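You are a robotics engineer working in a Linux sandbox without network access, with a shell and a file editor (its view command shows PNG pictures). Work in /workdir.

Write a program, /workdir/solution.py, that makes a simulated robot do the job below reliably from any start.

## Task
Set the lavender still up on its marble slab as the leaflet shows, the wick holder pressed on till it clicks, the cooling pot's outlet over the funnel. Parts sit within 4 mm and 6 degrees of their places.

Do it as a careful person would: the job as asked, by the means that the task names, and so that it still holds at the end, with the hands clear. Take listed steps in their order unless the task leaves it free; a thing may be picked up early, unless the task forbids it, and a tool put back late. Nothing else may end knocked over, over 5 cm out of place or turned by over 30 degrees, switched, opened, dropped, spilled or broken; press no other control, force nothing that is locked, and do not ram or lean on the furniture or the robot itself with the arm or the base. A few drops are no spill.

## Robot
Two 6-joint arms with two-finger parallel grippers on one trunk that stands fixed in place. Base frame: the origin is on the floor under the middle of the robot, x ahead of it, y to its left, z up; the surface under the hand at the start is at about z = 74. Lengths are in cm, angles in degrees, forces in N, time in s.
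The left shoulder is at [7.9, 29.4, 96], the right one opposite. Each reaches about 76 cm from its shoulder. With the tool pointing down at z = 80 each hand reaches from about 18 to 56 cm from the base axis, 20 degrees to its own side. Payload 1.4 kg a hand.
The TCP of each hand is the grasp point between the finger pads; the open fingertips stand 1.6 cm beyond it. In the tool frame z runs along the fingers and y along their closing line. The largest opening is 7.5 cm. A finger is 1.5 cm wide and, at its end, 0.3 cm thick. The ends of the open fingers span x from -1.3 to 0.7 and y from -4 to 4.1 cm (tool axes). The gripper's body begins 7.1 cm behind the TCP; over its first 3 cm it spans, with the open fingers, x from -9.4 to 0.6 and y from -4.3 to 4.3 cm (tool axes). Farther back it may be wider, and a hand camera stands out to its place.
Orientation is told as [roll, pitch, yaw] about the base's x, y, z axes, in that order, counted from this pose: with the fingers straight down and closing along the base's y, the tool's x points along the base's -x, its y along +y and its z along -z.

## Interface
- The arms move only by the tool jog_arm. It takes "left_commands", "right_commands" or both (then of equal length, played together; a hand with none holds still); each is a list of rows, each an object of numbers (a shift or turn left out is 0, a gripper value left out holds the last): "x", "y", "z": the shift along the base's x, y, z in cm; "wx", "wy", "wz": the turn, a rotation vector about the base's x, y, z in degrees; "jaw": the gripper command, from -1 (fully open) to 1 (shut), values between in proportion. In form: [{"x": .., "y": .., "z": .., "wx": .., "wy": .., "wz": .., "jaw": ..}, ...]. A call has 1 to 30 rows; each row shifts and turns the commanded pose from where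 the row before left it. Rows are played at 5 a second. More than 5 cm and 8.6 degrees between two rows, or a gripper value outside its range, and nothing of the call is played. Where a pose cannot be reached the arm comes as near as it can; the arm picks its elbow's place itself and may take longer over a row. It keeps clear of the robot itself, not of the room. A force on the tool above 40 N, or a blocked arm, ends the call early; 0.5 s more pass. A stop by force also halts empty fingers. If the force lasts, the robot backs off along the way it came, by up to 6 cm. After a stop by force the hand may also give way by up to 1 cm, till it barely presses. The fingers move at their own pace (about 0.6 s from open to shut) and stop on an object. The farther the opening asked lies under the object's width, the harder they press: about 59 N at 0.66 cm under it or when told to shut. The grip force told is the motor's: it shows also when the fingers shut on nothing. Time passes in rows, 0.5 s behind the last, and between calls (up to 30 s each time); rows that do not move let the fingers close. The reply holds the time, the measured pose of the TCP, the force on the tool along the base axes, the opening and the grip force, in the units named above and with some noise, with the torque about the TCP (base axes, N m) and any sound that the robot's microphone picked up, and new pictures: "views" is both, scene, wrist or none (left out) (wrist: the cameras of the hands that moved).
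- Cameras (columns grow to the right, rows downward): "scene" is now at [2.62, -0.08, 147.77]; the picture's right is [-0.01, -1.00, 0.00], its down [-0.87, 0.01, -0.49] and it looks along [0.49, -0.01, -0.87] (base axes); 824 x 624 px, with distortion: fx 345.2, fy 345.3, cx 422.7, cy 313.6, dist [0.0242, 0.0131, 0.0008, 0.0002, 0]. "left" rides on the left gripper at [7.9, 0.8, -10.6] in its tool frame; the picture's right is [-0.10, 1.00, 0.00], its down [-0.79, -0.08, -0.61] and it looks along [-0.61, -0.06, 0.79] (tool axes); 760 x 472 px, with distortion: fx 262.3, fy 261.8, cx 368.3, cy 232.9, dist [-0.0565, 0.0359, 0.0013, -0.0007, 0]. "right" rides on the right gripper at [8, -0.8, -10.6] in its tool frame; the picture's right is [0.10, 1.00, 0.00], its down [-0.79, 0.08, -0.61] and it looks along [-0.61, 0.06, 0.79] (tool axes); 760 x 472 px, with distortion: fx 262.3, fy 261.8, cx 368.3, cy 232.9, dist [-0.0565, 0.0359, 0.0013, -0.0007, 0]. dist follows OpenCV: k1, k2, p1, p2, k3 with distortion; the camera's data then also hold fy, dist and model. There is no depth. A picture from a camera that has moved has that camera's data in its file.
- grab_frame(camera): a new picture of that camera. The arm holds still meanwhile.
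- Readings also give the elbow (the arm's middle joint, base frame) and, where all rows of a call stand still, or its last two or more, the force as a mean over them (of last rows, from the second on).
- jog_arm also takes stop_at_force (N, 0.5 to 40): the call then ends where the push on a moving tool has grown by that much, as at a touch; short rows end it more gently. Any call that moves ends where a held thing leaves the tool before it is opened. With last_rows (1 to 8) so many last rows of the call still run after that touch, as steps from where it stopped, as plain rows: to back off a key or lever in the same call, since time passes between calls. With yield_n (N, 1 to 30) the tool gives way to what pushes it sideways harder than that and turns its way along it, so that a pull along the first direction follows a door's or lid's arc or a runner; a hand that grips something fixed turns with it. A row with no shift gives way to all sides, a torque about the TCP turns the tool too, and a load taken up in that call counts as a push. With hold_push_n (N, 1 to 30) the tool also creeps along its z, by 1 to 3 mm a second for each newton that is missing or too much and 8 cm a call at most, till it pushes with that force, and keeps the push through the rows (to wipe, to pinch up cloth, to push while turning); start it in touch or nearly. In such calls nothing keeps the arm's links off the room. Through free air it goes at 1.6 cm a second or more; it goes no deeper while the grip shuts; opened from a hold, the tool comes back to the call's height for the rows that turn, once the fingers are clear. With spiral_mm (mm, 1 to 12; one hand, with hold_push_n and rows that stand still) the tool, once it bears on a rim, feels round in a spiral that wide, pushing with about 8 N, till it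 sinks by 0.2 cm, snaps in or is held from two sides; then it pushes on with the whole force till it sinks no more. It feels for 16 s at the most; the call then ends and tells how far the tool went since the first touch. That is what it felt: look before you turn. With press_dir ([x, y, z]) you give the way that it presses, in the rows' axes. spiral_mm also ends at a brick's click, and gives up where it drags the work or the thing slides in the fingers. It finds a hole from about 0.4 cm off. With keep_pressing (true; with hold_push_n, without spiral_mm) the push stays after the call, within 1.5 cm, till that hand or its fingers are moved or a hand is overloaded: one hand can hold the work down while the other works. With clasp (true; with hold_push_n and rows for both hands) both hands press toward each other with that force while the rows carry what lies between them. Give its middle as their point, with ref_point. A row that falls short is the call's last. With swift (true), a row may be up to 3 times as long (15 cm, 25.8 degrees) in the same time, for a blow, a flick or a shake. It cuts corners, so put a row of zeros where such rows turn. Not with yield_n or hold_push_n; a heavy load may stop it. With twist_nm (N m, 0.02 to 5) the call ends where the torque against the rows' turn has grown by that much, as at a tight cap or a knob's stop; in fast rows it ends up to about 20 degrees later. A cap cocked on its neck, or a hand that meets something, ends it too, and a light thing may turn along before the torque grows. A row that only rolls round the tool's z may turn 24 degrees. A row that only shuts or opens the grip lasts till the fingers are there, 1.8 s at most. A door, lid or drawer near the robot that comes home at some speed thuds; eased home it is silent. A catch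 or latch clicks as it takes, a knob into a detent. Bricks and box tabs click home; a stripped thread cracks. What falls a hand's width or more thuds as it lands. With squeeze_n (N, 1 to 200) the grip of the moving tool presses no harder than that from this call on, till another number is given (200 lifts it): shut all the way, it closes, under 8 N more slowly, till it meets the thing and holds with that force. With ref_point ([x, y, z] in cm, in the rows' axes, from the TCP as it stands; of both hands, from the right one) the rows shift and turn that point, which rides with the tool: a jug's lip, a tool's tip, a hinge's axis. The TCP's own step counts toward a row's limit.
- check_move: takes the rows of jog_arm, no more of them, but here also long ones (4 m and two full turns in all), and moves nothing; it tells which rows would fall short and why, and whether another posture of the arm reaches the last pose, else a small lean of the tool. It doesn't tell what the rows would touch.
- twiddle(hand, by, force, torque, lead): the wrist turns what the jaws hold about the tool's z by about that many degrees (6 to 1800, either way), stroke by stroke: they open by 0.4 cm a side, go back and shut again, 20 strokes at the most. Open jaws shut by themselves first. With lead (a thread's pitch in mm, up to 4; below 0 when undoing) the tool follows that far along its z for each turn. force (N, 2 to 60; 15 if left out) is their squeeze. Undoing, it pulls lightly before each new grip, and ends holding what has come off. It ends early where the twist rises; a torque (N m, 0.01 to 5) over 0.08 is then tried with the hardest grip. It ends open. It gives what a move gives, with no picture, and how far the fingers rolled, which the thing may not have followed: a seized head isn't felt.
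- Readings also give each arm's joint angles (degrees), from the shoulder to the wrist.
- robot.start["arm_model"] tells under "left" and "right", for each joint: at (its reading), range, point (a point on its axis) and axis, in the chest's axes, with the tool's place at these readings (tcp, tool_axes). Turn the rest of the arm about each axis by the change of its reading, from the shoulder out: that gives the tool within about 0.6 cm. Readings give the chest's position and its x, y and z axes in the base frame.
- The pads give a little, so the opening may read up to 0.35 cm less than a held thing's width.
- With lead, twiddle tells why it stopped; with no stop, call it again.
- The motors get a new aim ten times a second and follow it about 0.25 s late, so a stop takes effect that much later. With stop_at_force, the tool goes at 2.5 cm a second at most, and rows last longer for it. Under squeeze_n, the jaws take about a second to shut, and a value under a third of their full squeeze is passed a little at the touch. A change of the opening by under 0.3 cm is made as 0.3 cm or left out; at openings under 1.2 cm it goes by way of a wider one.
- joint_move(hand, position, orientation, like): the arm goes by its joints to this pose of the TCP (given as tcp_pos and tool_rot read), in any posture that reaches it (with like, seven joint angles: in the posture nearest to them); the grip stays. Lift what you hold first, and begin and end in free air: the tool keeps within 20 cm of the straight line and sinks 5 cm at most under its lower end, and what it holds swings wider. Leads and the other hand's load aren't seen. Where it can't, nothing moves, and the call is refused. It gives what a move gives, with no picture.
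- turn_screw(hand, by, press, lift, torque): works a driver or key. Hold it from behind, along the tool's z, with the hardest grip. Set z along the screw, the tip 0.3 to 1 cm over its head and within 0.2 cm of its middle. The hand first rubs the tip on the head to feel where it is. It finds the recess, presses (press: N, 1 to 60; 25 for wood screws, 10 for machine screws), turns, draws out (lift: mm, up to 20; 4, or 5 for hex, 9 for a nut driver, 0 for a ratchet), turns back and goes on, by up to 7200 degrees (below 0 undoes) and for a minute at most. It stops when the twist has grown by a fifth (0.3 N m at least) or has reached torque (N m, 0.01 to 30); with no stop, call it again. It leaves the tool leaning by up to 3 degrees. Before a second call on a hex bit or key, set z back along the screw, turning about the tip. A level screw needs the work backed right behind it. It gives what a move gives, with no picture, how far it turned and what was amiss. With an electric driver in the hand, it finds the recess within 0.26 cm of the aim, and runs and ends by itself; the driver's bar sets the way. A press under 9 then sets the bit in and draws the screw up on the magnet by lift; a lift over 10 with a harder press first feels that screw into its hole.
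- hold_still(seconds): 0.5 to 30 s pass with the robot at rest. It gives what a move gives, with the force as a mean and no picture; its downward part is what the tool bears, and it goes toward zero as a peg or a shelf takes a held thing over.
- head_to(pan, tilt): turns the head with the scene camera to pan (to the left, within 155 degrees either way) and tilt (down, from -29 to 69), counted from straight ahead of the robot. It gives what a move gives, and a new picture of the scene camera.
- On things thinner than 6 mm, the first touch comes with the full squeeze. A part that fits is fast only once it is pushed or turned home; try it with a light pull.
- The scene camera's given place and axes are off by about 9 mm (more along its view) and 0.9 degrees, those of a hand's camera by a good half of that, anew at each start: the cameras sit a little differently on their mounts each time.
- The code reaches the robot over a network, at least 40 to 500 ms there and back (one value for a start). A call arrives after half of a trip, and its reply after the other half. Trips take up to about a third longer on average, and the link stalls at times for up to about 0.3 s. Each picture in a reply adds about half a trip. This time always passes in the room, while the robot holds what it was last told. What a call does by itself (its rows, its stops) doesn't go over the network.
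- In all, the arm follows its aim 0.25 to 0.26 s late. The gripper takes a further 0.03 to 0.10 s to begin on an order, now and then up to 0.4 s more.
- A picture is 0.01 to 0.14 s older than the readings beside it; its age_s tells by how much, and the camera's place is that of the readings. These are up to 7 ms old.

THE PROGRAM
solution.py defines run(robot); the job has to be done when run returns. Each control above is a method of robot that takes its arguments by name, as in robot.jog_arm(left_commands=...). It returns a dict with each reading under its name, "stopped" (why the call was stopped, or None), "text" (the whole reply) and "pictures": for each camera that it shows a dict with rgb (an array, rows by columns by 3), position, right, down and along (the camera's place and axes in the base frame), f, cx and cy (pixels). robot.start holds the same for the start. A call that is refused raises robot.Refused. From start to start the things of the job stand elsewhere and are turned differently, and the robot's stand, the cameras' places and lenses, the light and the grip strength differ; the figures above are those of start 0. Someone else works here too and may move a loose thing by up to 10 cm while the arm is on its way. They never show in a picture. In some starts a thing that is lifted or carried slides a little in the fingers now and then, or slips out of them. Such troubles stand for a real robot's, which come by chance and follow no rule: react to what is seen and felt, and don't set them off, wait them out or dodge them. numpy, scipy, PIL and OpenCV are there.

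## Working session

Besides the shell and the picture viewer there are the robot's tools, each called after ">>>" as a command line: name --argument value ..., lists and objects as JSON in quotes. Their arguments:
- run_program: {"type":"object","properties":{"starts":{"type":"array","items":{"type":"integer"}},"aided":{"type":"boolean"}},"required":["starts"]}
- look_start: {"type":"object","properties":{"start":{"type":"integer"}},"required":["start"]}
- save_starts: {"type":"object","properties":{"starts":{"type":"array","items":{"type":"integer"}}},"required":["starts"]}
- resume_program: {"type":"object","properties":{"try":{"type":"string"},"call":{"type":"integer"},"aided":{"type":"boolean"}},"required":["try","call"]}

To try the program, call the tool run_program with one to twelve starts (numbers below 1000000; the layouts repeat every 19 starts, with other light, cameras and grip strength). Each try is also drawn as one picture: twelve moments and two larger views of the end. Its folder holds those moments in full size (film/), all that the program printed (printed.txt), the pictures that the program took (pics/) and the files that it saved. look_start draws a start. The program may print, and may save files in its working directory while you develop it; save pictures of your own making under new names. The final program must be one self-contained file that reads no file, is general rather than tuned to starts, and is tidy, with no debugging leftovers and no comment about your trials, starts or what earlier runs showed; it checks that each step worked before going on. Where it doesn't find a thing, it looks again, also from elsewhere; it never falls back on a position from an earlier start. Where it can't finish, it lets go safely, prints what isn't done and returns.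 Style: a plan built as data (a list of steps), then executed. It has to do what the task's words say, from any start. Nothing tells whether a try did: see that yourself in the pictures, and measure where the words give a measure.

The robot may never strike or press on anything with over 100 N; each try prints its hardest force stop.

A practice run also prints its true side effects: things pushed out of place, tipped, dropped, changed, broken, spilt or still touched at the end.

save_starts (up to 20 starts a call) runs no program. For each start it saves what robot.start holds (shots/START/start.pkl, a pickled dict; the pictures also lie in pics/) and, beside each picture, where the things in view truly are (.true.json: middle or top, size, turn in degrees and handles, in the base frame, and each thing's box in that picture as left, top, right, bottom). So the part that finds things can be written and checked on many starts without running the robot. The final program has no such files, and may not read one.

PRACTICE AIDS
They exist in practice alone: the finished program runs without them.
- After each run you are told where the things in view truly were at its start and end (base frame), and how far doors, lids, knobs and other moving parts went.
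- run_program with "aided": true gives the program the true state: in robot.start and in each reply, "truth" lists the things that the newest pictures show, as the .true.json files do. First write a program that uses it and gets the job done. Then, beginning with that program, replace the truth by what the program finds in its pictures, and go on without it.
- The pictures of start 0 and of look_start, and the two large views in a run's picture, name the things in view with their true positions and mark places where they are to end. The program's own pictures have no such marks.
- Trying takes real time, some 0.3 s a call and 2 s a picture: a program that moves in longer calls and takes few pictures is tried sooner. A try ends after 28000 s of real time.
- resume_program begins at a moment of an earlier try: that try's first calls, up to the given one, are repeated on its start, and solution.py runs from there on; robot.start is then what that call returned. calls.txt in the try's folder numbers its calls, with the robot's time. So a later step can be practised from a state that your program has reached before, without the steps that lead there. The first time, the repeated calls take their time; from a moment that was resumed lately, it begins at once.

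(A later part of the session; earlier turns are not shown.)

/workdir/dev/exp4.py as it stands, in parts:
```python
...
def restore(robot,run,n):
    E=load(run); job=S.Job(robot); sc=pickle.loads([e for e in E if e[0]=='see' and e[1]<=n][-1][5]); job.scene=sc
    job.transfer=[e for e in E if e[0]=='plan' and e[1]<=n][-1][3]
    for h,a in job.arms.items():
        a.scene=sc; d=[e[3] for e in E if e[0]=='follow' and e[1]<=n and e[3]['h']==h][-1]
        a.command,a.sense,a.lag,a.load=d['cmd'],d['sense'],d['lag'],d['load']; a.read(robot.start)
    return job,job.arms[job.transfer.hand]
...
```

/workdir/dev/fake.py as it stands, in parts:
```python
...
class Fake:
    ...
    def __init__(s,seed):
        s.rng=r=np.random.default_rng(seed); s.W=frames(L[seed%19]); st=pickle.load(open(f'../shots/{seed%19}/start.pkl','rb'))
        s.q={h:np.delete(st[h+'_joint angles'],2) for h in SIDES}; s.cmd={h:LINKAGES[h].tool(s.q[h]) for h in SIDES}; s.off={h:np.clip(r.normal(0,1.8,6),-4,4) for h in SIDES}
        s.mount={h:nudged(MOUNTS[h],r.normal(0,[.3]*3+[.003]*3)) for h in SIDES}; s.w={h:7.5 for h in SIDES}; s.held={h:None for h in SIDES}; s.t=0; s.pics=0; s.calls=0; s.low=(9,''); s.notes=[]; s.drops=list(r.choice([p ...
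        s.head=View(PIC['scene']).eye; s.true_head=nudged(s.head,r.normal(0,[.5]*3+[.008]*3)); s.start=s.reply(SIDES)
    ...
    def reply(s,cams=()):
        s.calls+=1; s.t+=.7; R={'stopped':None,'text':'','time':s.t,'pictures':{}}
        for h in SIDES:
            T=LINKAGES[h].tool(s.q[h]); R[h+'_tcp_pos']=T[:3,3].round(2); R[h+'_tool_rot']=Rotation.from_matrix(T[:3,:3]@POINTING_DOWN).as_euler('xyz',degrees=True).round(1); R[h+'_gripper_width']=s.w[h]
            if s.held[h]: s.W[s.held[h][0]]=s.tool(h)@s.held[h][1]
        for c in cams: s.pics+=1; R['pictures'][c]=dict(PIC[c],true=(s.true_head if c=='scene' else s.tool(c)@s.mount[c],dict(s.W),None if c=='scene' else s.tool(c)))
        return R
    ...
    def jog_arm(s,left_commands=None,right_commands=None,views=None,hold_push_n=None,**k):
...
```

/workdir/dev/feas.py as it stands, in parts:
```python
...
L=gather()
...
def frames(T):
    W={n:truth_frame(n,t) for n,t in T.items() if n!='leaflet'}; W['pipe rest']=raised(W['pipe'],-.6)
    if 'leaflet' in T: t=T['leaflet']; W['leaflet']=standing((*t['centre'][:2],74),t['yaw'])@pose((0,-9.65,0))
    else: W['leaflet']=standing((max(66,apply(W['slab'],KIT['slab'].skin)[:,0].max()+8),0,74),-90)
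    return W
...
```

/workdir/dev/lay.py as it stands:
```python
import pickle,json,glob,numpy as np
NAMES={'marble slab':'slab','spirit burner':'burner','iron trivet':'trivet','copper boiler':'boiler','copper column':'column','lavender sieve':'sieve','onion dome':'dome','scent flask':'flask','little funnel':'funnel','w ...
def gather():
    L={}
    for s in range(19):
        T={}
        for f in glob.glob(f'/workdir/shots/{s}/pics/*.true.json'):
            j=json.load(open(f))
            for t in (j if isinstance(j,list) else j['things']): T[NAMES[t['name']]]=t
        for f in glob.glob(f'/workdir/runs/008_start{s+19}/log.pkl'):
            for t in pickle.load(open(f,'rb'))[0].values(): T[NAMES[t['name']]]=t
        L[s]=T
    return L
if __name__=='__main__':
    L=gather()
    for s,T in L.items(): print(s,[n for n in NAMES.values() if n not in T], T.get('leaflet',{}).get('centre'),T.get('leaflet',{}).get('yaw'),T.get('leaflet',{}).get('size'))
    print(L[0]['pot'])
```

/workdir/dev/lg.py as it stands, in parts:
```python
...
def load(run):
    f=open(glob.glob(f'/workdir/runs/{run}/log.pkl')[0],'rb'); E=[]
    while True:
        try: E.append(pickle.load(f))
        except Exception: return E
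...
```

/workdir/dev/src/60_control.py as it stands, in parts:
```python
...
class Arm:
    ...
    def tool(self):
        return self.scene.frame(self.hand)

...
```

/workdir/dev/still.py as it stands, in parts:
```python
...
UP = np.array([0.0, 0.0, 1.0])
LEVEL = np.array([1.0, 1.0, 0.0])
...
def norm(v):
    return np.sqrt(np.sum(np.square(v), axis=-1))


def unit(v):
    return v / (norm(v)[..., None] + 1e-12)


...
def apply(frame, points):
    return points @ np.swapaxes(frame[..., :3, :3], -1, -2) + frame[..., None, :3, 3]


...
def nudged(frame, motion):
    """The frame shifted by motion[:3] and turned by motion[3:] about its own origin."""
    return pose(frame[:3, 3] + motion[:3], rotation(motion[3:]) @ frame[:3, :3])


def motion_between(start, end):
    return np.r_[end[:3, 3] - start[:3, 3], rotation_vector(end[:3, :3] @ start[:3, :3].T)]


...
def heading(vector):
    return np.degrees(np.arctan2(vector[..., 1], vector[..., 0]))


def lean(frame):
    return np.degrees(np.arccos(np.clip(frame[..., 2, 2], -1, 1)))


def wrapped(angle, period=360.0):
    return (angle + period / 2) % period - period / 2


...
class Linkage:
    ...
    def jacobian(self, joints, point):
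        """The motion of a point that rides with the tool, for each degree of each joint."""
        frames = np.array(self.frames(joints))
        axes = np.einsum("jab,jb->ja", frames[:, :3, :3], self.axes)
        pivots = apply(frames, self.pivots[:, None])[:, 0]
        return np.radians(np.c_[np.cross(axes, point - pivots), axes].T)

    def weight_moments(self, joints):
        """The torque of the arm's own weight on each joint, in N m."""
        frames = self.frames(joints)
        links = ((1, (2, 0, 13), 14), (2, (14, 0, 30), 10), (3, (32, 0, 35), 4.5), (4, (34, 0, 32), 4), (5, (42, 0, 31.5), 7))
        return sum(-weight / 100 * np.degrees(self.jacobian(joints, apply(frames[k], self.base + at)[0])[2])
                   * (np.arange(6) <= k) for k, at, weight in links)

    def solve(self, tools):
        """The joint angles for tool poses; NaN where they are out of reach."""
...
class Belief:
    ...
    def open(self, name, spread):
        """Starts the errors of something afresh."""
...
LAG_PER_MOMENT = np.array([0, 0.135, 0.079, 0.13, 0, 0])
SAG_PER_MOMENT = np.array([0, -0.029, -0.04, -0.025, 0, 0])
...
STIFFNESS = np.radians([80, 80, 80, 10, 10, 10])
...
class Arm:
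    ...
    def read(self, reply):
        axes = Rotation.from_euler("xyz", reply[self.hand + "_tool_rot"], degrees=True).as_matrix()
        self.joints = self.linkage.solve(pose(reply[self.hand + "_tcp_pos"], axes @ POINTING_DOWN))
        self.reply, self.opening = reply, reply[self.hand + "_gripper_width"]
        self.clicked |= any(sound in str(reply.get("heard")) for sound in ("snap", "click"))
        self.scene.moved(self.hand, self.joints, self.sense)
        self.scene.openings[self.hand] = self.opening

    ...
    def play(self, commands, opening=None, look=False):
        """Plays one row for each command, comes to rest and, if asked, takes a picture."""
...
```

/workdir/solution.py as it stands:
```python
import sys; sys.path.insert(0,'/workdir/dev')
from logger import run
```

```bash
cd /workdir/dev; export OMP_NUM_THREADS=1 OPENBLAS_NUM_THREADS=1; cat > t35.py <<'E'
from lg import *
for run in sys.argv[1:]:
    E=load(run); print(run)
    for e in E:
        if e[0]=='call' and '/press' in e[9]:
            _,n,step,name,k,r,T,rt,_,stack=e; h=k.get('hand') or ('left' if 'left_commands' in k else 'right'); rows=k.get(h+'_commands',[])
            print(n,h[0],stack.split('press')[-1],len(rows),'cmd',np.sum([[x.get(a,0) for a in ROW_KEYS] for x in rows],0),np.array(r[h+'_tcp_pos']),'F',np.round(r[h+'_ft_force']),r.get('heard'),(r['stopped'] or '')[:90])
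E
python t35.py 027_start48 027_start44 027_start42 027_start40 019_start2 019_start3 019_start5 019_start10 | cut -c1-230
```

```text
027_start48
83 l /push 4 cmd [-3.64  2.75 -3.55  7.08  8.72 -0.63] [44.72 -5.31 81.05] F [ 2. -1. 10.] None 
84 l /push 4 cmd [-2.22  2.04 -2.24  4.56  4.96  0.01] [44.56 -5.18 80.72] F [ 2. -1. 12.] None 
85 l /push 4 cmd [-1.91  1.75 -1.58  3.71  4.04  0.01] [44.9  -5.25 81.09] F [-2.  0.  2.] None stopped in row 4 (left hand): the arm was blocked; the commanded pose is now the measured 
86 l  3 cmd [ 1.   -0.67  2.93 -2.   -2.07  1.63] [45.02 -5.22 81.3 ] F [ 0. -1. -3.] None 
027_start44
74 l /push 4 cmd [-3.74  2.57 -4.62  7.07  8.67 -0.28] [53.89 -6.96 80.19] F [1. 0. 8.] None 
75 l /push 4 cmd [-2.45  1.92 -2.68  4.29  5.46 -0.04] [54.05 -7.   80.41] F [-2.  2.  4.] None stopped in row 4 (left hand): the arm was blocked; the commanded pose is now the measured 
76 l  3 cmd [ 0.32 -0.12  0.68  0.02 -0.09  1.32] [54.02 -6.99 80.51] F [-4.  3. -1.] None 
027_start42
57 l /push 4 cmd [-0.18  1.29 -0.92  3.47 -0.25 -0.52] [38.32  9.51 79.97] F [-0. -1. 10.] None 
58 l /push 4 cmd [-0.32  0.82 -1.09  2.64  0.22 -0.27] [38.29  9.56 79.86] F [-1. -0. 14.] None 
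59 l /push 4 cmd [-0.27  0.67 -0.84  2.11  0.18 -0.25] [38.28  9.56 79.71] F [ 0. -1. 16.] None 
60 l /push 4 cmd [-0.29  0.69 -0.81  2.1   0.18 -0.28] [38.26  9.6  79.59] F [ 2. -1. 20.] None 
61 l /push 4 cmd [-0.34  0.71 -0.8   2.12  0.25 -0.31] [38.16  9.64 79.48] F [ 1. -1. 23.] None 
62 l /push 4 cmd [-0.46  0.76 -0.87  2.19  0.46 -0.34] [38.03  9.71 79.02] F [ 1. -2. 25.] snap 
63 l  5 cmd [  3.1   -6.4    8.7  -18.28  -3.69   2.41] [38.2   9.18 79.68] F [ 1.  1. -4.] None 
027_start40
57 l /push 4 cmd [-1.5   0.47 -0.93  1.82  3.28 -0.47] [47.6  18.89 79.99] F [ 1. -0. 11.] None 
58 l /push 4 cmd [-1.11  0.32 -1.06  0.72  2.4  -0.01] [47.56 18.91 79.85] F [ 2.  0. 14.] None 
59 l /push 4 cmd [-0.9   0.26 -0.81  0.58  1.92 -0.01] [47.54 18.91 79.78] F [ 1. -0. 16.] None 
60 l /push 4 cmd [-0.93  0.27 -0.77  0.58  1.92 -0.01] [47.49 18.93 79.36] F [-0.  0. 18.] snap 
61 l  5 cmd [  6.49  -1.64   7.21  -5.7  -14.19  -0.89] [47.82 18.98 79.69] F [-1.  1. -3.] None 
019_start2
53 l /push 4 cmd [-1.73  0.47 -1.26  1.03  4.05 -0.14] [47.62 18.68 79.92] F [0. 0. 9.] None 
54 l /push 4 cmd [-1.1   0.34 -1.06  0.77  2.38 -0.01] [47.6  18.7  79.71] F [-0.  1. 14.] None 
55 l /push 4 cmd [-0.9   0.27 -0.81  0.62  1.9  -0.01] [47.54 18.72 79.6 ] F [ 0.  1. 16.] None 
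56 l /push 4 cmd [-0.92  0.28 -0.78  0.62  1.91 -0.02] [47.51 18.71 79.23] F [ 0.  2. 20.] snap 
57 l  5 cmd [  6.46  -1.6    7.28  -4.62 -14.36   2.09] [47.84 18.81 79.55] F [-1.  0. -3.] None 
019_start3
52 l /push 4 cmd [-1.84  1.4  -1.39  3.78  4.03 -0.12] [37.33  0.86 80.61] F [ 1.  0. 10.] None 
53 l /push 4 cmd [-1.07  1.   -1.09  2.18  2.35 -0.01] [37.23  0.86 80.44] F [ 2. -1. 14.] None 
54 l /push 4 cmd [-0.86  0.81 -0.81  1.72  1.85 -0.01] [37.13  0.91 80.31] F [ 1.  1. 16.] None 
55 l /push 4 cmd [-0.9   0.84 -0.77  1.75  1.89 -0.01] [37.01  0.95 80.18] F [ 2. -1. 19.] None 
56 l /push 4 cmd [-0.99  0.92 -0.78  1.87  2.02 -0.  ] [36.72  1.13 79.59] F [ 2. -2. 21.] snap 
57 l  5 cmd [  7.8   -5.63   8.14 -13.28 -17.08   3.14] [37.75  1.14 80.33] F [ 1. -0. -2.] None 
019_start5
48 r /push 4 cmd [-2.71  0.03 -1.44  0.48  6.33  1.14] [ 45.3  -22.75  80.01] F [ 0. -0. 10.] None 
49 r /push 4 cmd [-1.68 -0.08 -1.09  0.35  3.81  0.27] [ 45.25 -22.73  79.91] F [ 0.  1. 14.] None 
50 r /push 4 cmd [-1.36 -0.07 -0.79  0.3   3.02  0.15] [ 45.15 -22.74  79.78] F [-0. -1. 17.] None 
51 r /push 4 cmd [-1.46 -0.1  -0.75  0.27  3.12  0.09] [ 45.   -22.76  79.65] F [ 0. -0. 19.] None 
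52 r /push 4 cmd [-1.59 -0.14 -0.78  0.19  3.36  0.02] [ 44.75 -22.82  79.05] F [ 2. -0. 20.] snap 
53 r  6 cmd [ 11.18   0.3    8.    -1.35 -25.74  -4.25] [ 45.56 -23.01  79.6 ] F [-3.  0. -3.] None 
019_start10
54 l /push 4 cmd [-3.11  2.68 -3.69  6.67  7.36 -0.01] [45.22 -5.8  81.07] F [ 1.  0. 12.] None 
55 l /push 4 cmd [-2.27  2.08 -2.35  4.68  5.1   0.01] [45.07 -5.71 80.82] F [ 1. -1. 15.] None 
56 l /push 4 cmd [-1.96  1.8  -1.66  3.81  4.16  0.01] [45.45 -5.78 81.29] F [ 1. -0.  2.] None stopped in row 4 (left hand): the arm was blocked; the commanded pose is now the measured 
57 l  3 cmd [-0.31  0.04 -1.08  1.51  1.8  -1.42] [45.45 -5.83 81.27] F [-4.  2.  2.] None 
65 l /push 4 cmd [-3.45  3.08 -3.7   7.54  8.42  0.05] [44.9  -5.1  80.67] F [-0.  1. 10.] None 
66 l /push 4 cmd [-2.25  1.99 -2.24  4.43  5.03  0.01] [44.73 -4.99 80.  ] F [-1. -1. 15.] snap 
67 l  5 cmd [  6.46  -5.53   9.18 -13.35 -16.74  -1.36] [45.24 -5.03 80.66] F [ 1. -2. -1.] None 
```

```bash
cd /workdir/dev; export OMP_NUM_THREADS=1 OPENBLAS_NUM_THREADS=1; cat > t36.py <<'E'
from lg import *
for run in sys.argv[1:]:
    E=load(run); print(run); cmd={}
    for e in E:
        if e[0]=='follow': cmd[e[3]['h']]=LINKAGES[e[3]['h']].tool(e[3]['cmd'])
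        if e[0]=='call' and 'press/push' in e[9]:
            _,n,step,name,k,r,T,rt,_,stack=e; h='left' if 'left_commands' in k else 'right'; L=LINKAGES[h]; c=cmd[h]; out=[]
            q=np.delete(r[h+'_joint angles'],2)
            for x in k[h+'_commands']:
                c=nudged(c,np.array([x.get(a,0) for a in ROW_KEYS])*np.repeat([1,np.pi/180],3))
            cmd[h]=c; t=L.tool(q); m=motion_between(t,c)
            print(' ',n,'lag',np.round(L.solve(c)-q,1),'pos',norm(m[:3]).round(1),'rot',np.degrees(norm(m[3:])).round(1),r.get('heard'),'BLOCKED' if r['stopped'] else '', 'q',q[1:4])
E
python t36.py 027_start48 027_start44 027_start42  019_start3 019_start5 019_start10 | cut -c1-200; cat > t37.py <<'E'
from feas import *
for i in range(19):
    W=frames(L[i]); p=apply(W['slab'],np.array(FIRE_RING))[0]; w=W['wick holder'][:2,3]
    print(i,p[:2].round(0),[round(float(norm(p[:2]-(6,30*s))),1) for s in(1,-1)],'wick',[round(float(norm(w-(6,30*s))),1) for s in(1,-1)])
E
python t37.py
```

```text
027_start48
  83 lag [ 0.2  3.6  2.4  5.6 -0.6 -0.4] pos 7.3 rot 11.7 None  q [ 38.9 102.4  -6.1]
  84 lag [ 0.2  4.9  3.3  9.6 -0.4 -0.5] pos 10.6 rot 17.9 None  q [ 39.1 102.6  -6. ]
  85 lag [ 0.3  6.3  4.4 13.4 -0.7 -0.5] pos 14.0 rot 24.2 None BLOCKED q [ 38.9 102.5  -6.5]
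027_start44
  74 lag [ 0.4  4.4  2.1  6.1  1.  -0.6] pos 8.3 rot 12.6 None  q [56.3 70.9  9.2]
  75 lag [ 0.5  6.3  3.2 10.4  1.  -0.6] pos 12.6 rot 19.9 None BLOCKED q [56.1 71.   8.9]
027_start42
  57 lag [-0.2  3.   1.7 -1.8  4.6 -0.6] pos 3.6 rot 5.4 None  q [38.7 99.5 43.8]
  58 lag [-0.2  3.9  2.1 -2.1  7.  -0.6] pos 4.9 rot 7.9 None  q [38.8 99.7 43.6]
  59 lag [-0.2  4.6  2.6 -2.4  8.8 -0.6] pos 5.8 rot 9.9 None  q [39.  99.7 43.5]
  60 lag [-0.3  5.3  2.9 -2.6 10.7 -0.6] pos 6.8 rot 12.0 None  q [39.1 99.9 43.2]
  61 lag [-0.2  6.1  3.2 -2.9 12.6 -0.7] pos 7.8 rot 14.1 None  q [ 39.1 100.1  43.1]
  62 lag [-0.3  6.5  3.5 -2.8 14.3 -0.7] pos 8.6 rot 16.0 snap  q [ 39.7 100.4  42.6]
019_start3
  52 lag [ 0.3  3.2  1.9  0.8 -1.  -0.7] pos 4.0 rot 6.1 None  q [35.9 97.8 27.9]
  53 lag [ 0.3  4.3  2.4  2.4 -0.9 -0.7] pos 5.6 rot 9.2 None  q [36.  98.1 27.5]
  54 lag [ 0.2  5.2  3.   3.3 -0.9 -0.7] pos 6.9 rot 11.5 None  q [36.1 98.2 27.5]
  55 lag [ 0.2  6.   3.5  4.2 -0.8 -0.7] pos 8.1 rot 13.8 None  q [36.2 98.4 27.5]
  56 lag [ 0.1  6.5  3.9  5.4 -0.8 -0.7] pos 9.0 rot 15.8 snap  q [36.8 98.8 27.2]
019_start5
  48 lag [ 0.3  3.1  2.   1.5 -3.  -0.5] pos 4.3 rot 7.5 None  q [ 28.9 113.9  17.6]
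  49 lag [ 0.3  4.1  2.7  3.2 -4.4 -0.4] pos 6.2 rot 11.1 None  q [ 29.  114.   17.5]
  50 lag [ 0.3  4.8  3.   4.6 -5.6 -0.4] pos 7.5 rot 13.9 None  q [ 29.1 114.3  17.3]
  51 lag [ 0.3  5.6  3.8  5.8 -6.8 -0.2] pos 9.0 rot 16.8 None  q [ 29.2 114.3  17.4]
  52 lag [ 0.3  5.9  4.2  7.6 -7.9 -0.2] pos 10.2 rot 19.4 snap  q [ 30.  114.7  16.9]
019_start10
  54 lag [0.2 3.8 2.1 6.1 0.9 0.7] pos 7.5 rot 12.1 None  q [ 39.6 102.5  -8.9]
  55 lag [ 0.2  5.2  3.1 10.1  0.9  0.7] pos 11.0 rot 18.5 None  q [ 39.7 102.6  -8.6]
  56 lag [ 0.3  6.7  4.1 14.1  0.8  0.8] pos 14.6 rot 25.0 None BLOCKED q [ 39.4 102.6  -9.2]
  65 lag [-0.5  3.7  2.4  5.2  1.   0.4] pos 7.2 rot 11.4 None  q [ 39.4 102.4  -6.5]
  66 lag [-0.5  4.3  3.4  9.4  1.1  0.3] pos 10.2 rot 17.2 snap  q [ 40.2 102.5  -6.6]
0 [42.  8.] [42.4, 52.3] wick [31.6, 49.6]
1 [53.  2.] [54.2, 56.8] wick [23.6, 72.7]
2 [48. 19.] [43.3, 64.2] wick [33.7, 83.5]
3 [38.  2.] [42.2, 45.5] wick [41.9, 76.1]
4 [39. 10.] [38.4, 51.4] wick [23.3, 76.6]
5 [ 46. -23.] [66.2, 40.2] wick [25.6, 56.9]
6 [55. -7.] [60.8, 53.9] wick [34.7, 64.2]
7 [36.  7.] [37.7, 47.1] wick [25.4, 68.8]
8 [40. 12.] [38.2, 53.7] wick [51.4, 74.2]
9 [55. -5.] [60.1, 54.9] wick [34.9, 49.7]
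10 [46. -4.] [52.5, 47.2] wick [62.7, 62.7]
11 [52. -1.] [55.3, 53.8] wick [52.8, 79.3]
12 [36. 10.] [35.9, 49.6] wick [28.8, 41.4]
13 [51. -6.] [57.2, 50.8] wick [51.3, 74.4]
14 [50. -5.] [56.7, 50.9] wick [45.3, 63.1]
15 [28.  2.] [35.4, 38.6] wick [49.6, 82.5]
16 [42. -6.] [51.1, 43.8] wick [34.0, 47.8]
17 [44. -1.] [49.5, 48.0] wick [67.3, 88.6]
18 [42. -1.] [47.7, 46.1] wick [48.1, 82.8]
```

```bash
cd /workdir/dev; cat > exp5.py <<'E'
from exp4 import *
from still import *
def tell(arm,tag):
    r=arm.reply; m=motion_between(arm.linkage.tool(arm.joints),arm.linkage.tool(arm.command))
    print(tag,'tool',arm.linkage.tool(arm.joints)[:3,3],'F',r[arm.hand+'_ft_force'],'err',norm(m[:3]).round(1),np.degrees(norm(m[3:])).round(1),r.get('heard'),(r['stopped'] or '')[:60],r['time'])
def see(arm):
    r=arm.robot.grab_frame(camera=arm.hand); T={NAMES[t['name']]:t for t in r['truth'] if t['name'] in NAMES}; print('   ',*[(n,T[n]['centre'],T[n]['tilt']) for n in('wick holder','burner','slab') if n in T])
def command(arm,q,F,point):
    L=arm.linkage; p=apply(L.tool(q),point)[0]; tq=np.degrees(L.jacobian(q,p)[:3]).T@F/100; M=L.weight_moments(q)
    return q+SAG_PER_MOMENT*M+tq/STIFFNESS+np.sign(tq)*np.minimum(1,abs(tq)/.2)*(arm.lag+LAG_PER_MOMENT*abs(M-tq))
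def run(robot):
    M=open('/workdir/dev/mode').read().split(); job,arm=restore(robot,M[0],int(M[1])); sc=job.scene; point=sc.frames['wick holder'][:3,3]; q=arm.joints; tell(arm,'start'); see(arm)
    out=unit((arm.tool[:3,3]-arm.linkage.base)*LEVEL)
    if M[2]=='ramp':
        try: arm.play(np.array([command(arm,q,f*(-UP+float(M[3])*out),point) for f in np.linspace(6,30,17)]))
        except Trouble: pass
        tell(arm,'ramp'); print(arm.reply['text'][:400]); see(arm)
    if M[2]=='steps':
        for f in(8,13,17,21,25,29,33):
            try: arm.play(np.linspace(arm.command,command(arm,q,f*(-UP+float(M[3])*out),point),4)[1:])
            except Trouble: pass
            tell(arm,f); see(arm)
            if arm.clicked or arm.reply['stopped']: break
    if M[2]=='hold':
        for f in(12,20,28,28):
            arm.read(robot.jog_arm(**{arm.hand+'_commands':[{'z':0.}]*10},hold_push_n=f,press_dir=list(map(float,unit(-UP+float(M[3])*out))),keep_pressing=True)); tell(arm,f); print([l for l in arm.reply['text'].split('\n') if not l.startswith(('left_','right_','chest','head','time'))]); see(arm)
            if arm.clicked or arm.reply['stopped']: break
E
echo "027_start44 73 ramp 0" > mode; printf "import sys; sys.path.insert(0,'/workdir/dev')\nfrom exp5 import run\n" > ../solution.py; python - <<'E'
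s=open('/workdir/dev/exp4.py').read().replace("a.command,a.sense,a.lag,a.load=","a.short=np.zeros(6); a.command,a.sense,a.lag,a.load=")
open('/workdir/dev/exp4.py','w').write(s)
E
```

```text
(no output)
```

>>> resume_program --try "027_start44" --call 73 --aided true

```text
start 44: the program ran to its end; ended at 164 s after 3 calls; force stops 0; side effects: hs wick is still touched; picture: runs/028_start44/film.png
truly, at the start (base frame, cm): marble slab middle [46.1, -2.7, 75.0], turned 155.0 degrees; spirit burner middle [35.9, 47.7, 75.6], turned 55.0 degrees; iron trivet middle [30.7, 27.8, 76.9], turned 118.0 degrees; copper boiler middle [56.5, 20.7, 77.7], turned 83.0 degrees; copper column middle [70.8, 42.5, 76.8], turned 116.0 degrees; lavender sieve middle [43.2, 33.9, 77.0], turned -170.0 degrees; onion dome middle [53.4, 37.7, 77.3], turned -129.0 degrees; scent flask middle [35.8, -35.9, 76.5], turned 84.0 degrees; little funnel middle [72.3, -39.3, 75.4], turned -49.0 degrees; walnut pedestal middle [50.5, -49.0, 77.5], turned -71.0 degrees; cooling pot middle [37.4, -23.0, 77.7], turned 176.0 degrees; cooling coil middle [44.7, -35.7, 79.2], turned 121.0 degrees; swan neck pipe middle [63.5, -33.0, 79.4], turned -90.0 degrees; still thermometer middle [54.9, -19.2, 75.1], turned -51.0 degrees; wick holder middle [40.2, 24.3, 74.9], turned 144.0 degrees; pipe holder middle [61.0, -33.0, 77.2], turned -90.0 degrees
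truly, at the end (base frame, cm): marble slab middle [46.1, -2.7, 75.0], turned 155.0 degrees; spirit burner middle [54.4, -6.6, 77.0], turned -80.0 degrees; iron trivet middle [30.7, 27.8, 76.9], turned 118.0 degrees; copper column middle [70.8, 42.5, 76.8], turned 116.0 degrees; onion dome middle [53.4, 37.7, 77.3], turned -129.0 degrees; scent flask middle [35.8, -35.9, 76.5], turned 84.0 degrees; little funnel middle [72.3, -39.3, 75.4], turned -49.0 degrees; walnut pedestal middle [50.5, -49.0, 77.5], turned -71.0 degrees; cooling pot middle [37.4, -23.0, 77.7], turned 176.0 degrees; cooling coil middle [44.7, -35.7, 79.2], turned 121.0 degrees; swan neck pipe middle [63.5, -33.0, 79.4], turned -90.0 degrees; still thermometer middle [54.9, -19.2, 75.1], turned -51.0 degrees; wick holder middle [54.4, -6.6, 78.8], turned 47.0 degrees; pipe holder middle [61.0, -33.0, 77.2], turned -90.0 degrees; leaflet middle [84.1, -1.1, 87.3], turned -97.0 degrees
start tool [54.06 -6.99 80.55] F [-2.3, 2.7, 5.5] err 2.5 1.9 None  158.3
    ('wick holder', [54.5, -6.7, 79.4], 1) ('burner', [54.5, -6.7, 77.0], 0) ('slab', [46.1, -2.7, 75.0], 0)
ramp tool [53.73 -6.7  79.73] F [-1.2, -0.4, 0.8] err 0.0 0.0 snap stopped in row 19 (left hand): the arm was blocked; the comm 163.3
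time: 163.3
left_tcp_pos: [53.73, -6.7, 79.73]
left_tool_rot: [-1.9, -43.6, -33.2]
left_ft_force: [-1.2, -0.4, 0.8]
left_wrist_torque: [-0.02, -0.03, 0.04]
left_gripper_width: 1.98
left_grasp_force: 57.6
left_joint angles: [37.7, 56.1, 0.0, 72.3, 7.9, 91.2, 3.2]
left_elbow: [24.9, 15.4, 110.72]
right_tcp_pos: [25.2, -48.31, 100.71]
right_tool_rot: [-0.2, -1.8, -40.0]
right_ft_force: [-0.1, 1.1, -0
    ('wick holder', [54.4, -6.6, 78.8], 1) ('burner', [54.4, -6.6, 77.0], 1) ('slab', [46.1, -2.7, 75.0], 0)
```

```bash
cd /workdir/dev; export OMP_NUM_THREADS=1 OPENBLAS_NUM_THREADS=1; cat > t38.py <<'E'
from lg import *
run,part=sys.argv[1:3]; E=load(run); last=None
for e in E:
    if e[0]=='plan': t=e[3]; print(e[1],'PLAN',e[2],t.step.onto,t.hand,round(float(180-lean(t.tool))),t.grip.beside)
    if e[0]=='print': print(e[1],e[3])
    if e[0]=='see' and e[1]>=int(sys.argv[3]):
        _,n,step,cam,p,before,doubts,Q,F,T,stack=e
        if part in T and part in F and 'slab' in F:
            sy=T['slab']['yaw'] if 'slab' in T else sy
            print(n,stack.split('/')[-3:-1],f"true {wrapped(T[part]['yaw']-sy):.0f} est {wrapped(heading(F[part][:3,0])-heading(F['slab'][:3,0])):.1f} q {Q.get(part,(0,))[0]:.2f} tilt {T[part]['tilt']}",T[part]['centre'])
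E
python t38.py 027_start42 pot 195 | cut -c1-150
```

```text
23 PLAN burner slab left 15 0.0
41 PLAN wick holder burner left 15 0.0
65 PLAN trivet slab left 15 -4.03
81 PLAN boiler trivet left 25 0.0
99 PLAN column boiler left 35 0.0
115 PLAN sieve column left 25 0.0
132 PLAN dome column left 35 0.0
147 PLAN flask slab right 15 0.0
163 PLAN funnel flask right 15 0.0
181 PLAN pedestal slab right 25 0.0
197 ['place', 'sight'] true 155 est 154.0 q 0.00 tilt 0 [24.3, -22.9, 77.7]
197 PLAN pot pedestal right 0 3.27
199 ['pick', 'sight'] true 155 est 154.0 q 0.58 tilt 0 [24.3, -22.9, 77.7]
200 ['pick', 'sight'] true 155 est 154.0 q 0.61 tilt 0 [24.3, -22.9, 77.7]
203 ['pick', 'watch'] true 165 est 154.9 q 0.43 tilt 3 [24.2, -23.3, 82.4]
205 ['carry', 'watch'] true 10 est -0.6 q 0.45 tilt 4 [38.9, -5.9, 88.0]
206 ['lower', 'watch'] true 11 est -0.0 q 0.45 tilt 4 [38.8, -5.8, 86.5]
213 ['lower', 'watch'] true 11 est 0.1 q 0.47 tilt 3 [38.8, -5.5, 85.8]
214 ['attempt', 'place'] true 11 est 0.1 q 0.46 tilt 3 [38.8, -5.5, 87.3]
215 ['lower', 'watch'] true 11 est 0.1 q 0.46 tilt 3 [38.8, -5.6, 86.7]
223 ['lower', 'watch'] true 11 est 0.0 q 0.49 tilt 3 [38.8, -5.5, 85.8]
224 ['attempt', 'place'] true 11 est 0.1 q 0.47 tilt 3 [39.0, -5.4, 87.3]
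225 ['lower', 'watch'] true 11 est 0.0 q 0.45 tilt 3 [38.7, -5.7, 86.4]
231 ['lower', 'watch'] true 10 est -0.2 q 0.47 tilt 3 [38.8, -5.6, 85.8]
232 ['attempt', 'place'] true 10 est -0.3 q 0.47 tilt 3 [38.8, -5.6, 87.4]
232 Trouble with the pot: the pot does not go into its seat.
234 ['carry', 'watch'] true -28 est -36.6 q 0.56 tilt 4 [32.1, -24.6, 80.2]
235 ['lower', 'watch'] true -32 est -39.5 q 0.55 tilt 1 [32.1, -24.8, 78.8]
241 ['lower', 'watch'] true -32 est -39.6 q 0.57 tilt 1 [31.9, -24.8, 77.8]
244 ['place', 'sight'] true -32 est -39.6 q 0.59 tilt 0 [31.8, -24.8, 77.7]
244 PLAN pedestal slab right 15 0.0
246 ['pick', 'sight'] true -32 est -39.6 q 0.00 tilt 0 [31.8, -24.8, 77.7]
247 ['pick', 'sight'] true -32 est -39.6 q 0.00 tilt 0 [31.8, -24.8, 77.7]
251 ['pick', 'watch'] true -32 est -39.6 q 0.00 tilt 0 [31.8, -24.8, 77.7]
252 ['carry', 'watch'] true -32 est -39.6 q 0.00 tilt 0 [31.8, -24.8, 77.7]
253 ['lower', 'watch'] true -32 est -39.6 q 0.00 tilt 0 [31.8, -24.8, 77.7]
258 ['lower', 'watch'] true -32 est -39.6 q 0.00 tilt 0 [31.8, -24.8, 77.7]
261 ['place', 'sight'] true -32 est -39.6 q 0.00 tilt 0 [31.8, -24.8, 77.7]
261 PLAN pot pedestal right 25 3.27
263 ['pick', 'sight'] true -32 est -39.6 q 0.52 tilt 0 [31.8, -24.8, 77.7]
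264 ['pick', 'sight'] true -32 est -39.6 q 0.55 tilt 0 [31.8, -24.8, 77.7]
267 ['pick', 'watch'] true -31 est -39.5 q 0.54 tilt 1 [31.8, -24.8, 82.0]
268 ['carry', 'watch'] true 9 est 0.1 q 0.54 tilt 0 [38.7, -5.8, 88.1]
269 ['lower', 'watch'] true 9 est 0.1 q 0.52 tilt 0 [38.9, -5.7, 86.8]
275 ['lower', 'watch'] true 9 est 1.2 q 0.45 tilt 2 [39.0, -5.8, 85.6]
278 ['place', 'sight'] true 9 est 1.2 q 0.54 tilt 0 [39.0, -5.8, 85.5]
278 PLAN coil pot right 35 0.0
280 ['pick', 'sight'] true 9 est 1.2 q 0.33 tilt 0 [39.0, -5.8, 85.5]
281 ['pick', 'sight'] true 9 est 1.3 q 0.36 tilt 0 [39.0, -5.8, 85.5]
284 ['pick', 'watch'] true 9 est 1.3 q 0.29 tilt 0 [39.0, -5.8, 85.5]
285 ['carry', 'watch'] true 9 est 1.3 q 0.60 tilt 0 [39.0, -5.8, 85.5]
286 ['lower', 'watch'] true 9 est 1.3 q 0.67 tilt 0 [39.0, -5.8, 85.5]
295 ['lower', 'watch'] true 9 est 1.2 q 0.46 tilt 0 [39.0, -5.8, 85.5]
298 ['place', 'sight'] true 9 est 1.3 q 0.48 tilt 0 [39.0, -5.7, 85.5]
298 PLAN pipe dome right 58 0.0
300 ['pick', 'sight'] true 9 est 1.3 q 0.00 tilt 0 [39.0, -5.7, 85.5]
301 ['pick', 'sight'] true 9 est 1.3 q 0.00 tilt 0 [39.0, -5.7, 85.5]
304 ['pick', 'watch'] true 9 est 1.3 q 0.00 tilt 0 [39.0, -5.7, 85.5]
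305 ['carry', 'watch'] true 9 est 1.3 q 0.00 tilt 0 [39.0, -5.7, 85.5]
306 ['lower', 'watch'] true 9 est 1.3 q 0.00 tilt 0 [39.0, -5.7, 85.5]
314 ['lower', 'watch'] true 9 est 1.3 q 0.00 tilt 0 [39.0, -5.7, 85.5]
317 ['place', 'sight'] true 9 est 1.3 q 0.00 tilt 0 [39.0, -5.7, 85.5]
317 PLAN thermometer pipe right 42 0.0
319 ['pick', 'sight'] true 9 est 1.3 q 0.00 tilt 0 [39.0, -5.7, 85.5]
320 ['pick', 'sight'] true 9 est 1.3 q 0.00 tilt 0 [39.0, -5.7, 85.5]
326 ['pick', 'watch'] true 9 est 1.3 q 0.00 tilt 0 [39.0, -5.7, 85.5]
327 ['carry', 'watch'] true 9 est 1.3 q 0.00 tilt 0 [39.0, -5.7, 85.5]
328 ['lower', 'watch'] true 9 est 1.3 q 0.00 tilt 0 [39.0, -5.7, 85.5]
335 ['lower', 'watch'] true 9 est 1.3 q 0.00 tilt 0 [39.0, -5.7, 85.5]
337 ['place', 'sight'] true 9 est 1.3 q 0.00 tilt 0 [39.0, -5.7, 85.5]
340 ['inspect', 'search_from_head'] true 9 est 1.3 q 0.40 tilt 0 [39.0, -5.7, 85.5]
340 The still is set up.
```

```bash
cd /workdir/dev; export OMP_NUM_THREADS=1 OPENBLAS_NUM_THREADS=1; cat > t39.py <<'E'
from lg import *
for run in sys.argv[1:]:
    E=load(run); o={}
    for e in E:
        if e[0]=='plan': t=e[3]
        if e[0]=='see' and e[2] in('pot','trivet','pipe'):
            _,n,a,cam,p,before,doubts,Q,F,T,stack=e
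            if a in T and a in F and ('pick' in stack or 'place' in stack):
                hy=heading(F[t.hand][:3,1]); k=stack.split('/')[-2]
                if k=='sight' and 'pick' in stack: ref=T[a]['yaw']-hy; e0=T[a]['yaw']-heading(F[a][:3,0]); o[a]=o.get(a,'')+' |'; continue
                o[a]=o.get(a,'')+f" {wrapped(T[a]['yaw']-hy-ref,90):.0f}/{wrapped(T[a]['yaw']-heading(F[a][:3,0])-e0,90):.0f}"
    for a in o: print(run,a,o[a][:170])
E
python t39.py 027_start42 027_start40 019_start2 019_start3 019_start5 019_start10 013_start0 013_start1; python t31.py 027_start42 204 224 | cut -c1-170
```

```text
027_start42 trivet  | | -5/-2 -5/-2 -5/-1 -5/-1 -5/-1
027_start42 pot  | | 9/9 10/10 10/10 10/10 10/10 10/10 10/10 10/10 10/10 9/9 9/9 10/8 9/7 9/7 10/7 | | 1/1 1/1 2/1 1/0 1/0
027_start42 pipe  | | 0/-0 0/0 -0/-0 -0/-0 -0/-0
027_start40 trivet  | | -2/-1 -1/-1 -2/-1 -1/0 -1/-0
027_start40 pot  | | -6/-2 | | 3/2 2/0 2/0 2/1 3/1
027_start40 pipe  | | -5/-5 -6/-0 -6/-0 -6/-0 -6/-0 -6/-0
019_start2 trivet  | | -2/-1 -2/-1 -2/-1 -2/-1 -2/-0
019_start3 trivet  | | -3/-3 -3/-3 -3/-3 -3/-3 -4/-3
019_start3 pot  | | 5/5 5/5 5/5 4/5 4/5
019_start3 pipe  | | 0/-0 0/-0 0/-0 1/0 0/-1
019_start5 trivet  | | -2/-1 -1/-0 -1/-0 -2/-0 -2/-0
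019_start10 trivet  | | 2/1 2/0 2/0 2/0 2/0
019_start10 pot  | | 2/3 2/3 2/3 2/3 2/3 | | 10/2 9/2 10/2 10/3 10/2
019_start10 pipe  | | -0/0 -0/-0 -0/-0 -3/-2 -10/-10 -10/-10 -10/-10 | | | | | | |
013_start0 trivet  | | 1/-0 1/-0 2/0 2/0 2/0
013_start0 pot  | | 2/1 2/1 2/1 2/1 2/1
013_start0 pipe  | | -1/-1 -1/-1 -1/-0 -0/0 -1/-0
013_start1 trivet  | | 0/0 1/1 1/0 0/0 0/0
013_start1 pot  | | 1/0 1/0 1/1 1/1 1/1
013_start1 pipe  | | -1/1 -1/1 -0/2 -0/2 -0/1
205 carry/go/trave joints 012345 want [19.86  4.69  5.82] got [19.73  4.59  5.92] res [-0.08 -0.11  0.42] w 0.6
    see q 0.45 0.21 true [-1.3  -1.66  9.1 ] est [-1.58 -1.66  9.29] tilt 4/0.5 base 0/0.1
206 glide          joints 012345 want [ 0.21  0.26 -1.45] got [ 0.03  0.16 -1.51] res [ 0.26 -0.21  0.56] w 0.6
    see q 0.45 0.18 true [-1.31 -1.52  7.6 ] est [-1.62 -1.48  7.78] tilt 4/0.7 base 0/0.1
207 poise/trim/tri joints 1234   want [ 0.25  0.15 -0.27] got [ 0.05  0.09 -0.29] res [0.02 0.03 0.4 ] w 0.6
208 poise/trim/tri joints 3      want [0.32 0.   0.  ] got [ 0.23 -0.06  0.02] res [-0.02  0.    0.19] w 0.6
209 poise/trim/tri joints 5      want [ 0.08  0.01 -0.  ] got [0.04 0.03 0.01] res [ 0.03 -0.07  0.12] w 0.6
210 sink/trim/trim joints 1      want [-0.14 -0.   -0.55] got [-0.13 -0.03 -0.49] res [-0.05 -0.05  0.06] w 0.6
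211 sink/glide     joints 12345  want [ 0.02  0.08 -0.41] got [ 0.01  0.09 -0.05] res [-0.33 -0.38  0.62] w 0.6
212 sink/glide     joints 012345 want [ 0.01 -0.01 -0.36] got [ 0.03 -0.04  0.02] res [-0.31 -0.4   0.57] w 0.6
    see q 0.47 0.25 true [-1.1 -1.3  6.9] est [-1.37 -1.24  7.  ] tilt 3/0.2 base 1/0.1
214 glide          joints 123    want [-0.   -0.    1.56] got [-0.06  0.    1.6 ] res [-0.13  0.08  0.06] w 0.6
    see q 0.46 0.32 true [-1.1 -1.3  8.4] est [-1.41 -1.25  8.5 ] tilt 3/0.2 base 0/0.1
215 glide          joints 01234  want [ 0.01 -0.1  -0.64] got [-0.01 -0.12 -0.64] res [ 0.07 -0.07  0.12] w 0.6
    see q 0.46 0.30 true [-1.17 -1.37  7.8 ] est [-1.44 -1.31  7.94] tilt 3/0.2 base 0/0.1
216 poise/trim/tri joints 1235   want [ 0.08 -0.   -0.4 ] got [ 0.06 -0.06 -0.39] res [ 0.27 -0.45  0.52] w 0.6
217 poise/trim/tri joints 5      want [ 0.07  0.01 -0.  ] got [ 0.04  0.01 -0.01] res [ 0.06 -0.06  0.09] w 0.6
218 poise/trim/tri joints 1      want [0.04 0.   0.18] got [ 0.   -0.01  0.04] res [ 0.26 -0.06  0.08] w 0.6
219 poise/trim/tri joints 5      want [ 0.03  0.   -0.  ] got [ 0.02  0.01 -0.01] res [ 0.03 -0.03 -0.01] w 0.6
220 sink/trim/trim joints 1      want [-0.13  0.   -0.52] got [-0.1   0.06 -0.52] res [ 0.04 -0.06  0.02] w 0.6
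221 sink/glide     joints 012345 want [ 0.02 -0.05 -0.4 ] got [-0.03 -0.07 -0.02] res [-0.38 -0.33  0.62] w 0.6
222 sink/glide     joints 012345 want [ 0.05  0.02 -0.36] got [ 0.07  0.06 -0.06] res [-0.14 -0.49  0.63] w 0.6
    see q 0.49 0.21 true [-1.09 -1.31  6.9 ] est [-1.39 -1.24  7.  ] tilt 3/0.1 base 1/0.1
224 glide          joints 123    want [-0.    0.    1.56] got [0.1  0.   1.66] res [ 0.4  -0.82  0.61] w 0.6
    see q 0.47 0.50 true [-0.88 -1.37  8.4 ] est [-1.19 -1.16  8.53] tilt 3/0.1 base 0/2.9
```

```bash
cd /workdir/dev; export OMP_NUM_THREADS=1 OPENBLAS_NUM_THREADS=1; cat > t40.py <<'E'
from lg import *
o={}
for run in sys.argv[1:]:
    E=load(run); seen=False
    for e in E:
        if e[0]=='plan': t=e[3]; seen=False
        if e[0]=='see':
            _,n,a,cam,p,before,doubts,Q,F,T,stack=e
            if a in T and a in F and 'lower/watch' in stack and not seen and 'set_down' not in stack:
                seen=True; o.setdefault(a,[]).append(f"{T[a]['tilt']}/{lean(F[a]):.0f}")
for a in o: print(a,*o[a])
E
python t40.py 027_start42 027_start40 027_start44 027_start48 019_start2 019_start3 019_start5 019_start10 013_start0 013_start1 013_start5; cat sv.py; cat sz.py | head -30
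```

```text
burner 1/0 0/0 1/1 1/1 2/0 0/0 1/0 0/0 1/0 1/0 1/0 0/0
wick holder 1/0 1/0 0/0 0/0 1/0 1/0 1/0 0/0 0/1 3/0 1/3
trivet 0/0 0/0 0/0 1/0 0/0 1/0 0/0 0/0 1/0
boiler 1/0 1/0 1/0 1/0 1/0 1/0 1/0 0/1 1/0
column 1/0 0/0 0/1 0/0 0/0 0/0 1/0 0/0 0/0 1/0
sieve 0/0 1/0 1/0 1/0 0/0 0/0 1/0 1/0 1/0
dome 1/0 0/1 0/1 1/0 1/1 0/0 1/0 1/0 1/1 1/0
flask 1/0 1/0 1/0 1/1 0/0 1/0 1/1 1/1 4/0
funnel 0/0 0/0 1/0 1/0 1/0 1/0 0/0 0/0 6/3 1/0 4/0 1/1
pedestal 0/0 0/0 1/0 1/0 1/0 0/0 0/0
pot 4/1 0/0 1/1 2/1 0/0 0/0 1/0 1/0
coil 0/0 2/1 1/0 0/0 1/0 1/1
pipe 1/0 1/0 1/1 0/0 1/2 1/0
thermometer 1/0 1/0 0/0 1/0 0/0
from lg import *
def draw(e,names=None,crop=None,k=1.0):
    p=pic(e); v=View(p); F=e[8]; v.eye=F[e[3]]; im=(255*(p['rgb']/255)**.75).astype('uint8'); im=cv2.resize(im,None,fx=k,fy=k,interpolation=cv2.INTER_CUBIC)
    if e[3]!='head': h=e[3].split()[0]; v.mask_fingers(F[h],pickle.loads(e[5]).openings[h])
    for n in F:
        if n in KIT and (names is None or n in names):
            o=Outline(v,KIT[n],F[n],[(KIT[m],F[m]) for m in F if m in KIT and m!=n])
            if len(o.rows):
                for q in o.drawn(F[n])[0]: cv2.circle(im,tuple(int(x) for x in ((q+.5)*k-.5)*16),12,(0,255,0),-1,cv2.LINE_AA,4)
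    if crop: im=im[int(crop[1]*k):int(crop[3]*k),int(crop[0]*k):int(crop[2]*k)]
    im=np.ascontiguousarray(im[::-1,::-1] if e[3]!='head' else im); cv2.putText(im,f'{e[1]} {e[2]}',(5,18),0,.55,(255,255,0),1); return im
if __name__=='__main__':
    ims=[]; C={}
    for a in sys.argv[1:]:
        run,ns=a.split(':'); E=load(run)
        for n in ns.split(','):
            for e in E:
                if e[0]=='see' and e[1]==int(n.rstrip('wn')): ims.append(cv2.resize(draw(e,() if 'n' in n else None),(560,420),interpolation=cv2.INTER_AREA) if 'w' in n or e[3]=='head' else draw(e,() if 'n' in n else None,crop=(168,40,568,340),k=1.4))
    save('../pics/a.png',ims,3 if len(ims)>4 else 2)
from sv import *
def zoom(e,name,dots=True,n=370):
    sc=pickle.loads(e[5]); p=pic(e); v=View(p); F=e[8]; v.eye=F[e[3]]
    if e[3]!='head': h=e[3].split()[0]; v.mask_fingers(F[h],sc.openings[h])
    im=overlay(v,KIT[name],F[name],[(KIT[m],F[m]) for m in F if m in KIT and m!=name],n,dots); cv2.putText(im,f'{e[1]} {e[7].get(name,(0,))[0]:.2f}',(5,18),0,.55,(255,255,0),1); return im
if __name__=='__main__':
    ims=[]
    for a in sys.argv[2:]:
        run,ns=a.split(':'); E=load(run)
        for n in ns.split(','):
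            ims+=[zoom(e,sys.argv[1],'n' not in n) for e in E if e[0]=='see' and e[1]==int(n.rstrip('n'))]
    save('../pics/a.png',ims,4)
```

```bash
cd /workdir/dev; export OMP_NUM_THREADS=1 OPENBLAS_NUM_THREADS=1; python sv.py 027_start42:203w,206w,269w 027_start48:33w,34w,45w
```

```text
(no output)
```

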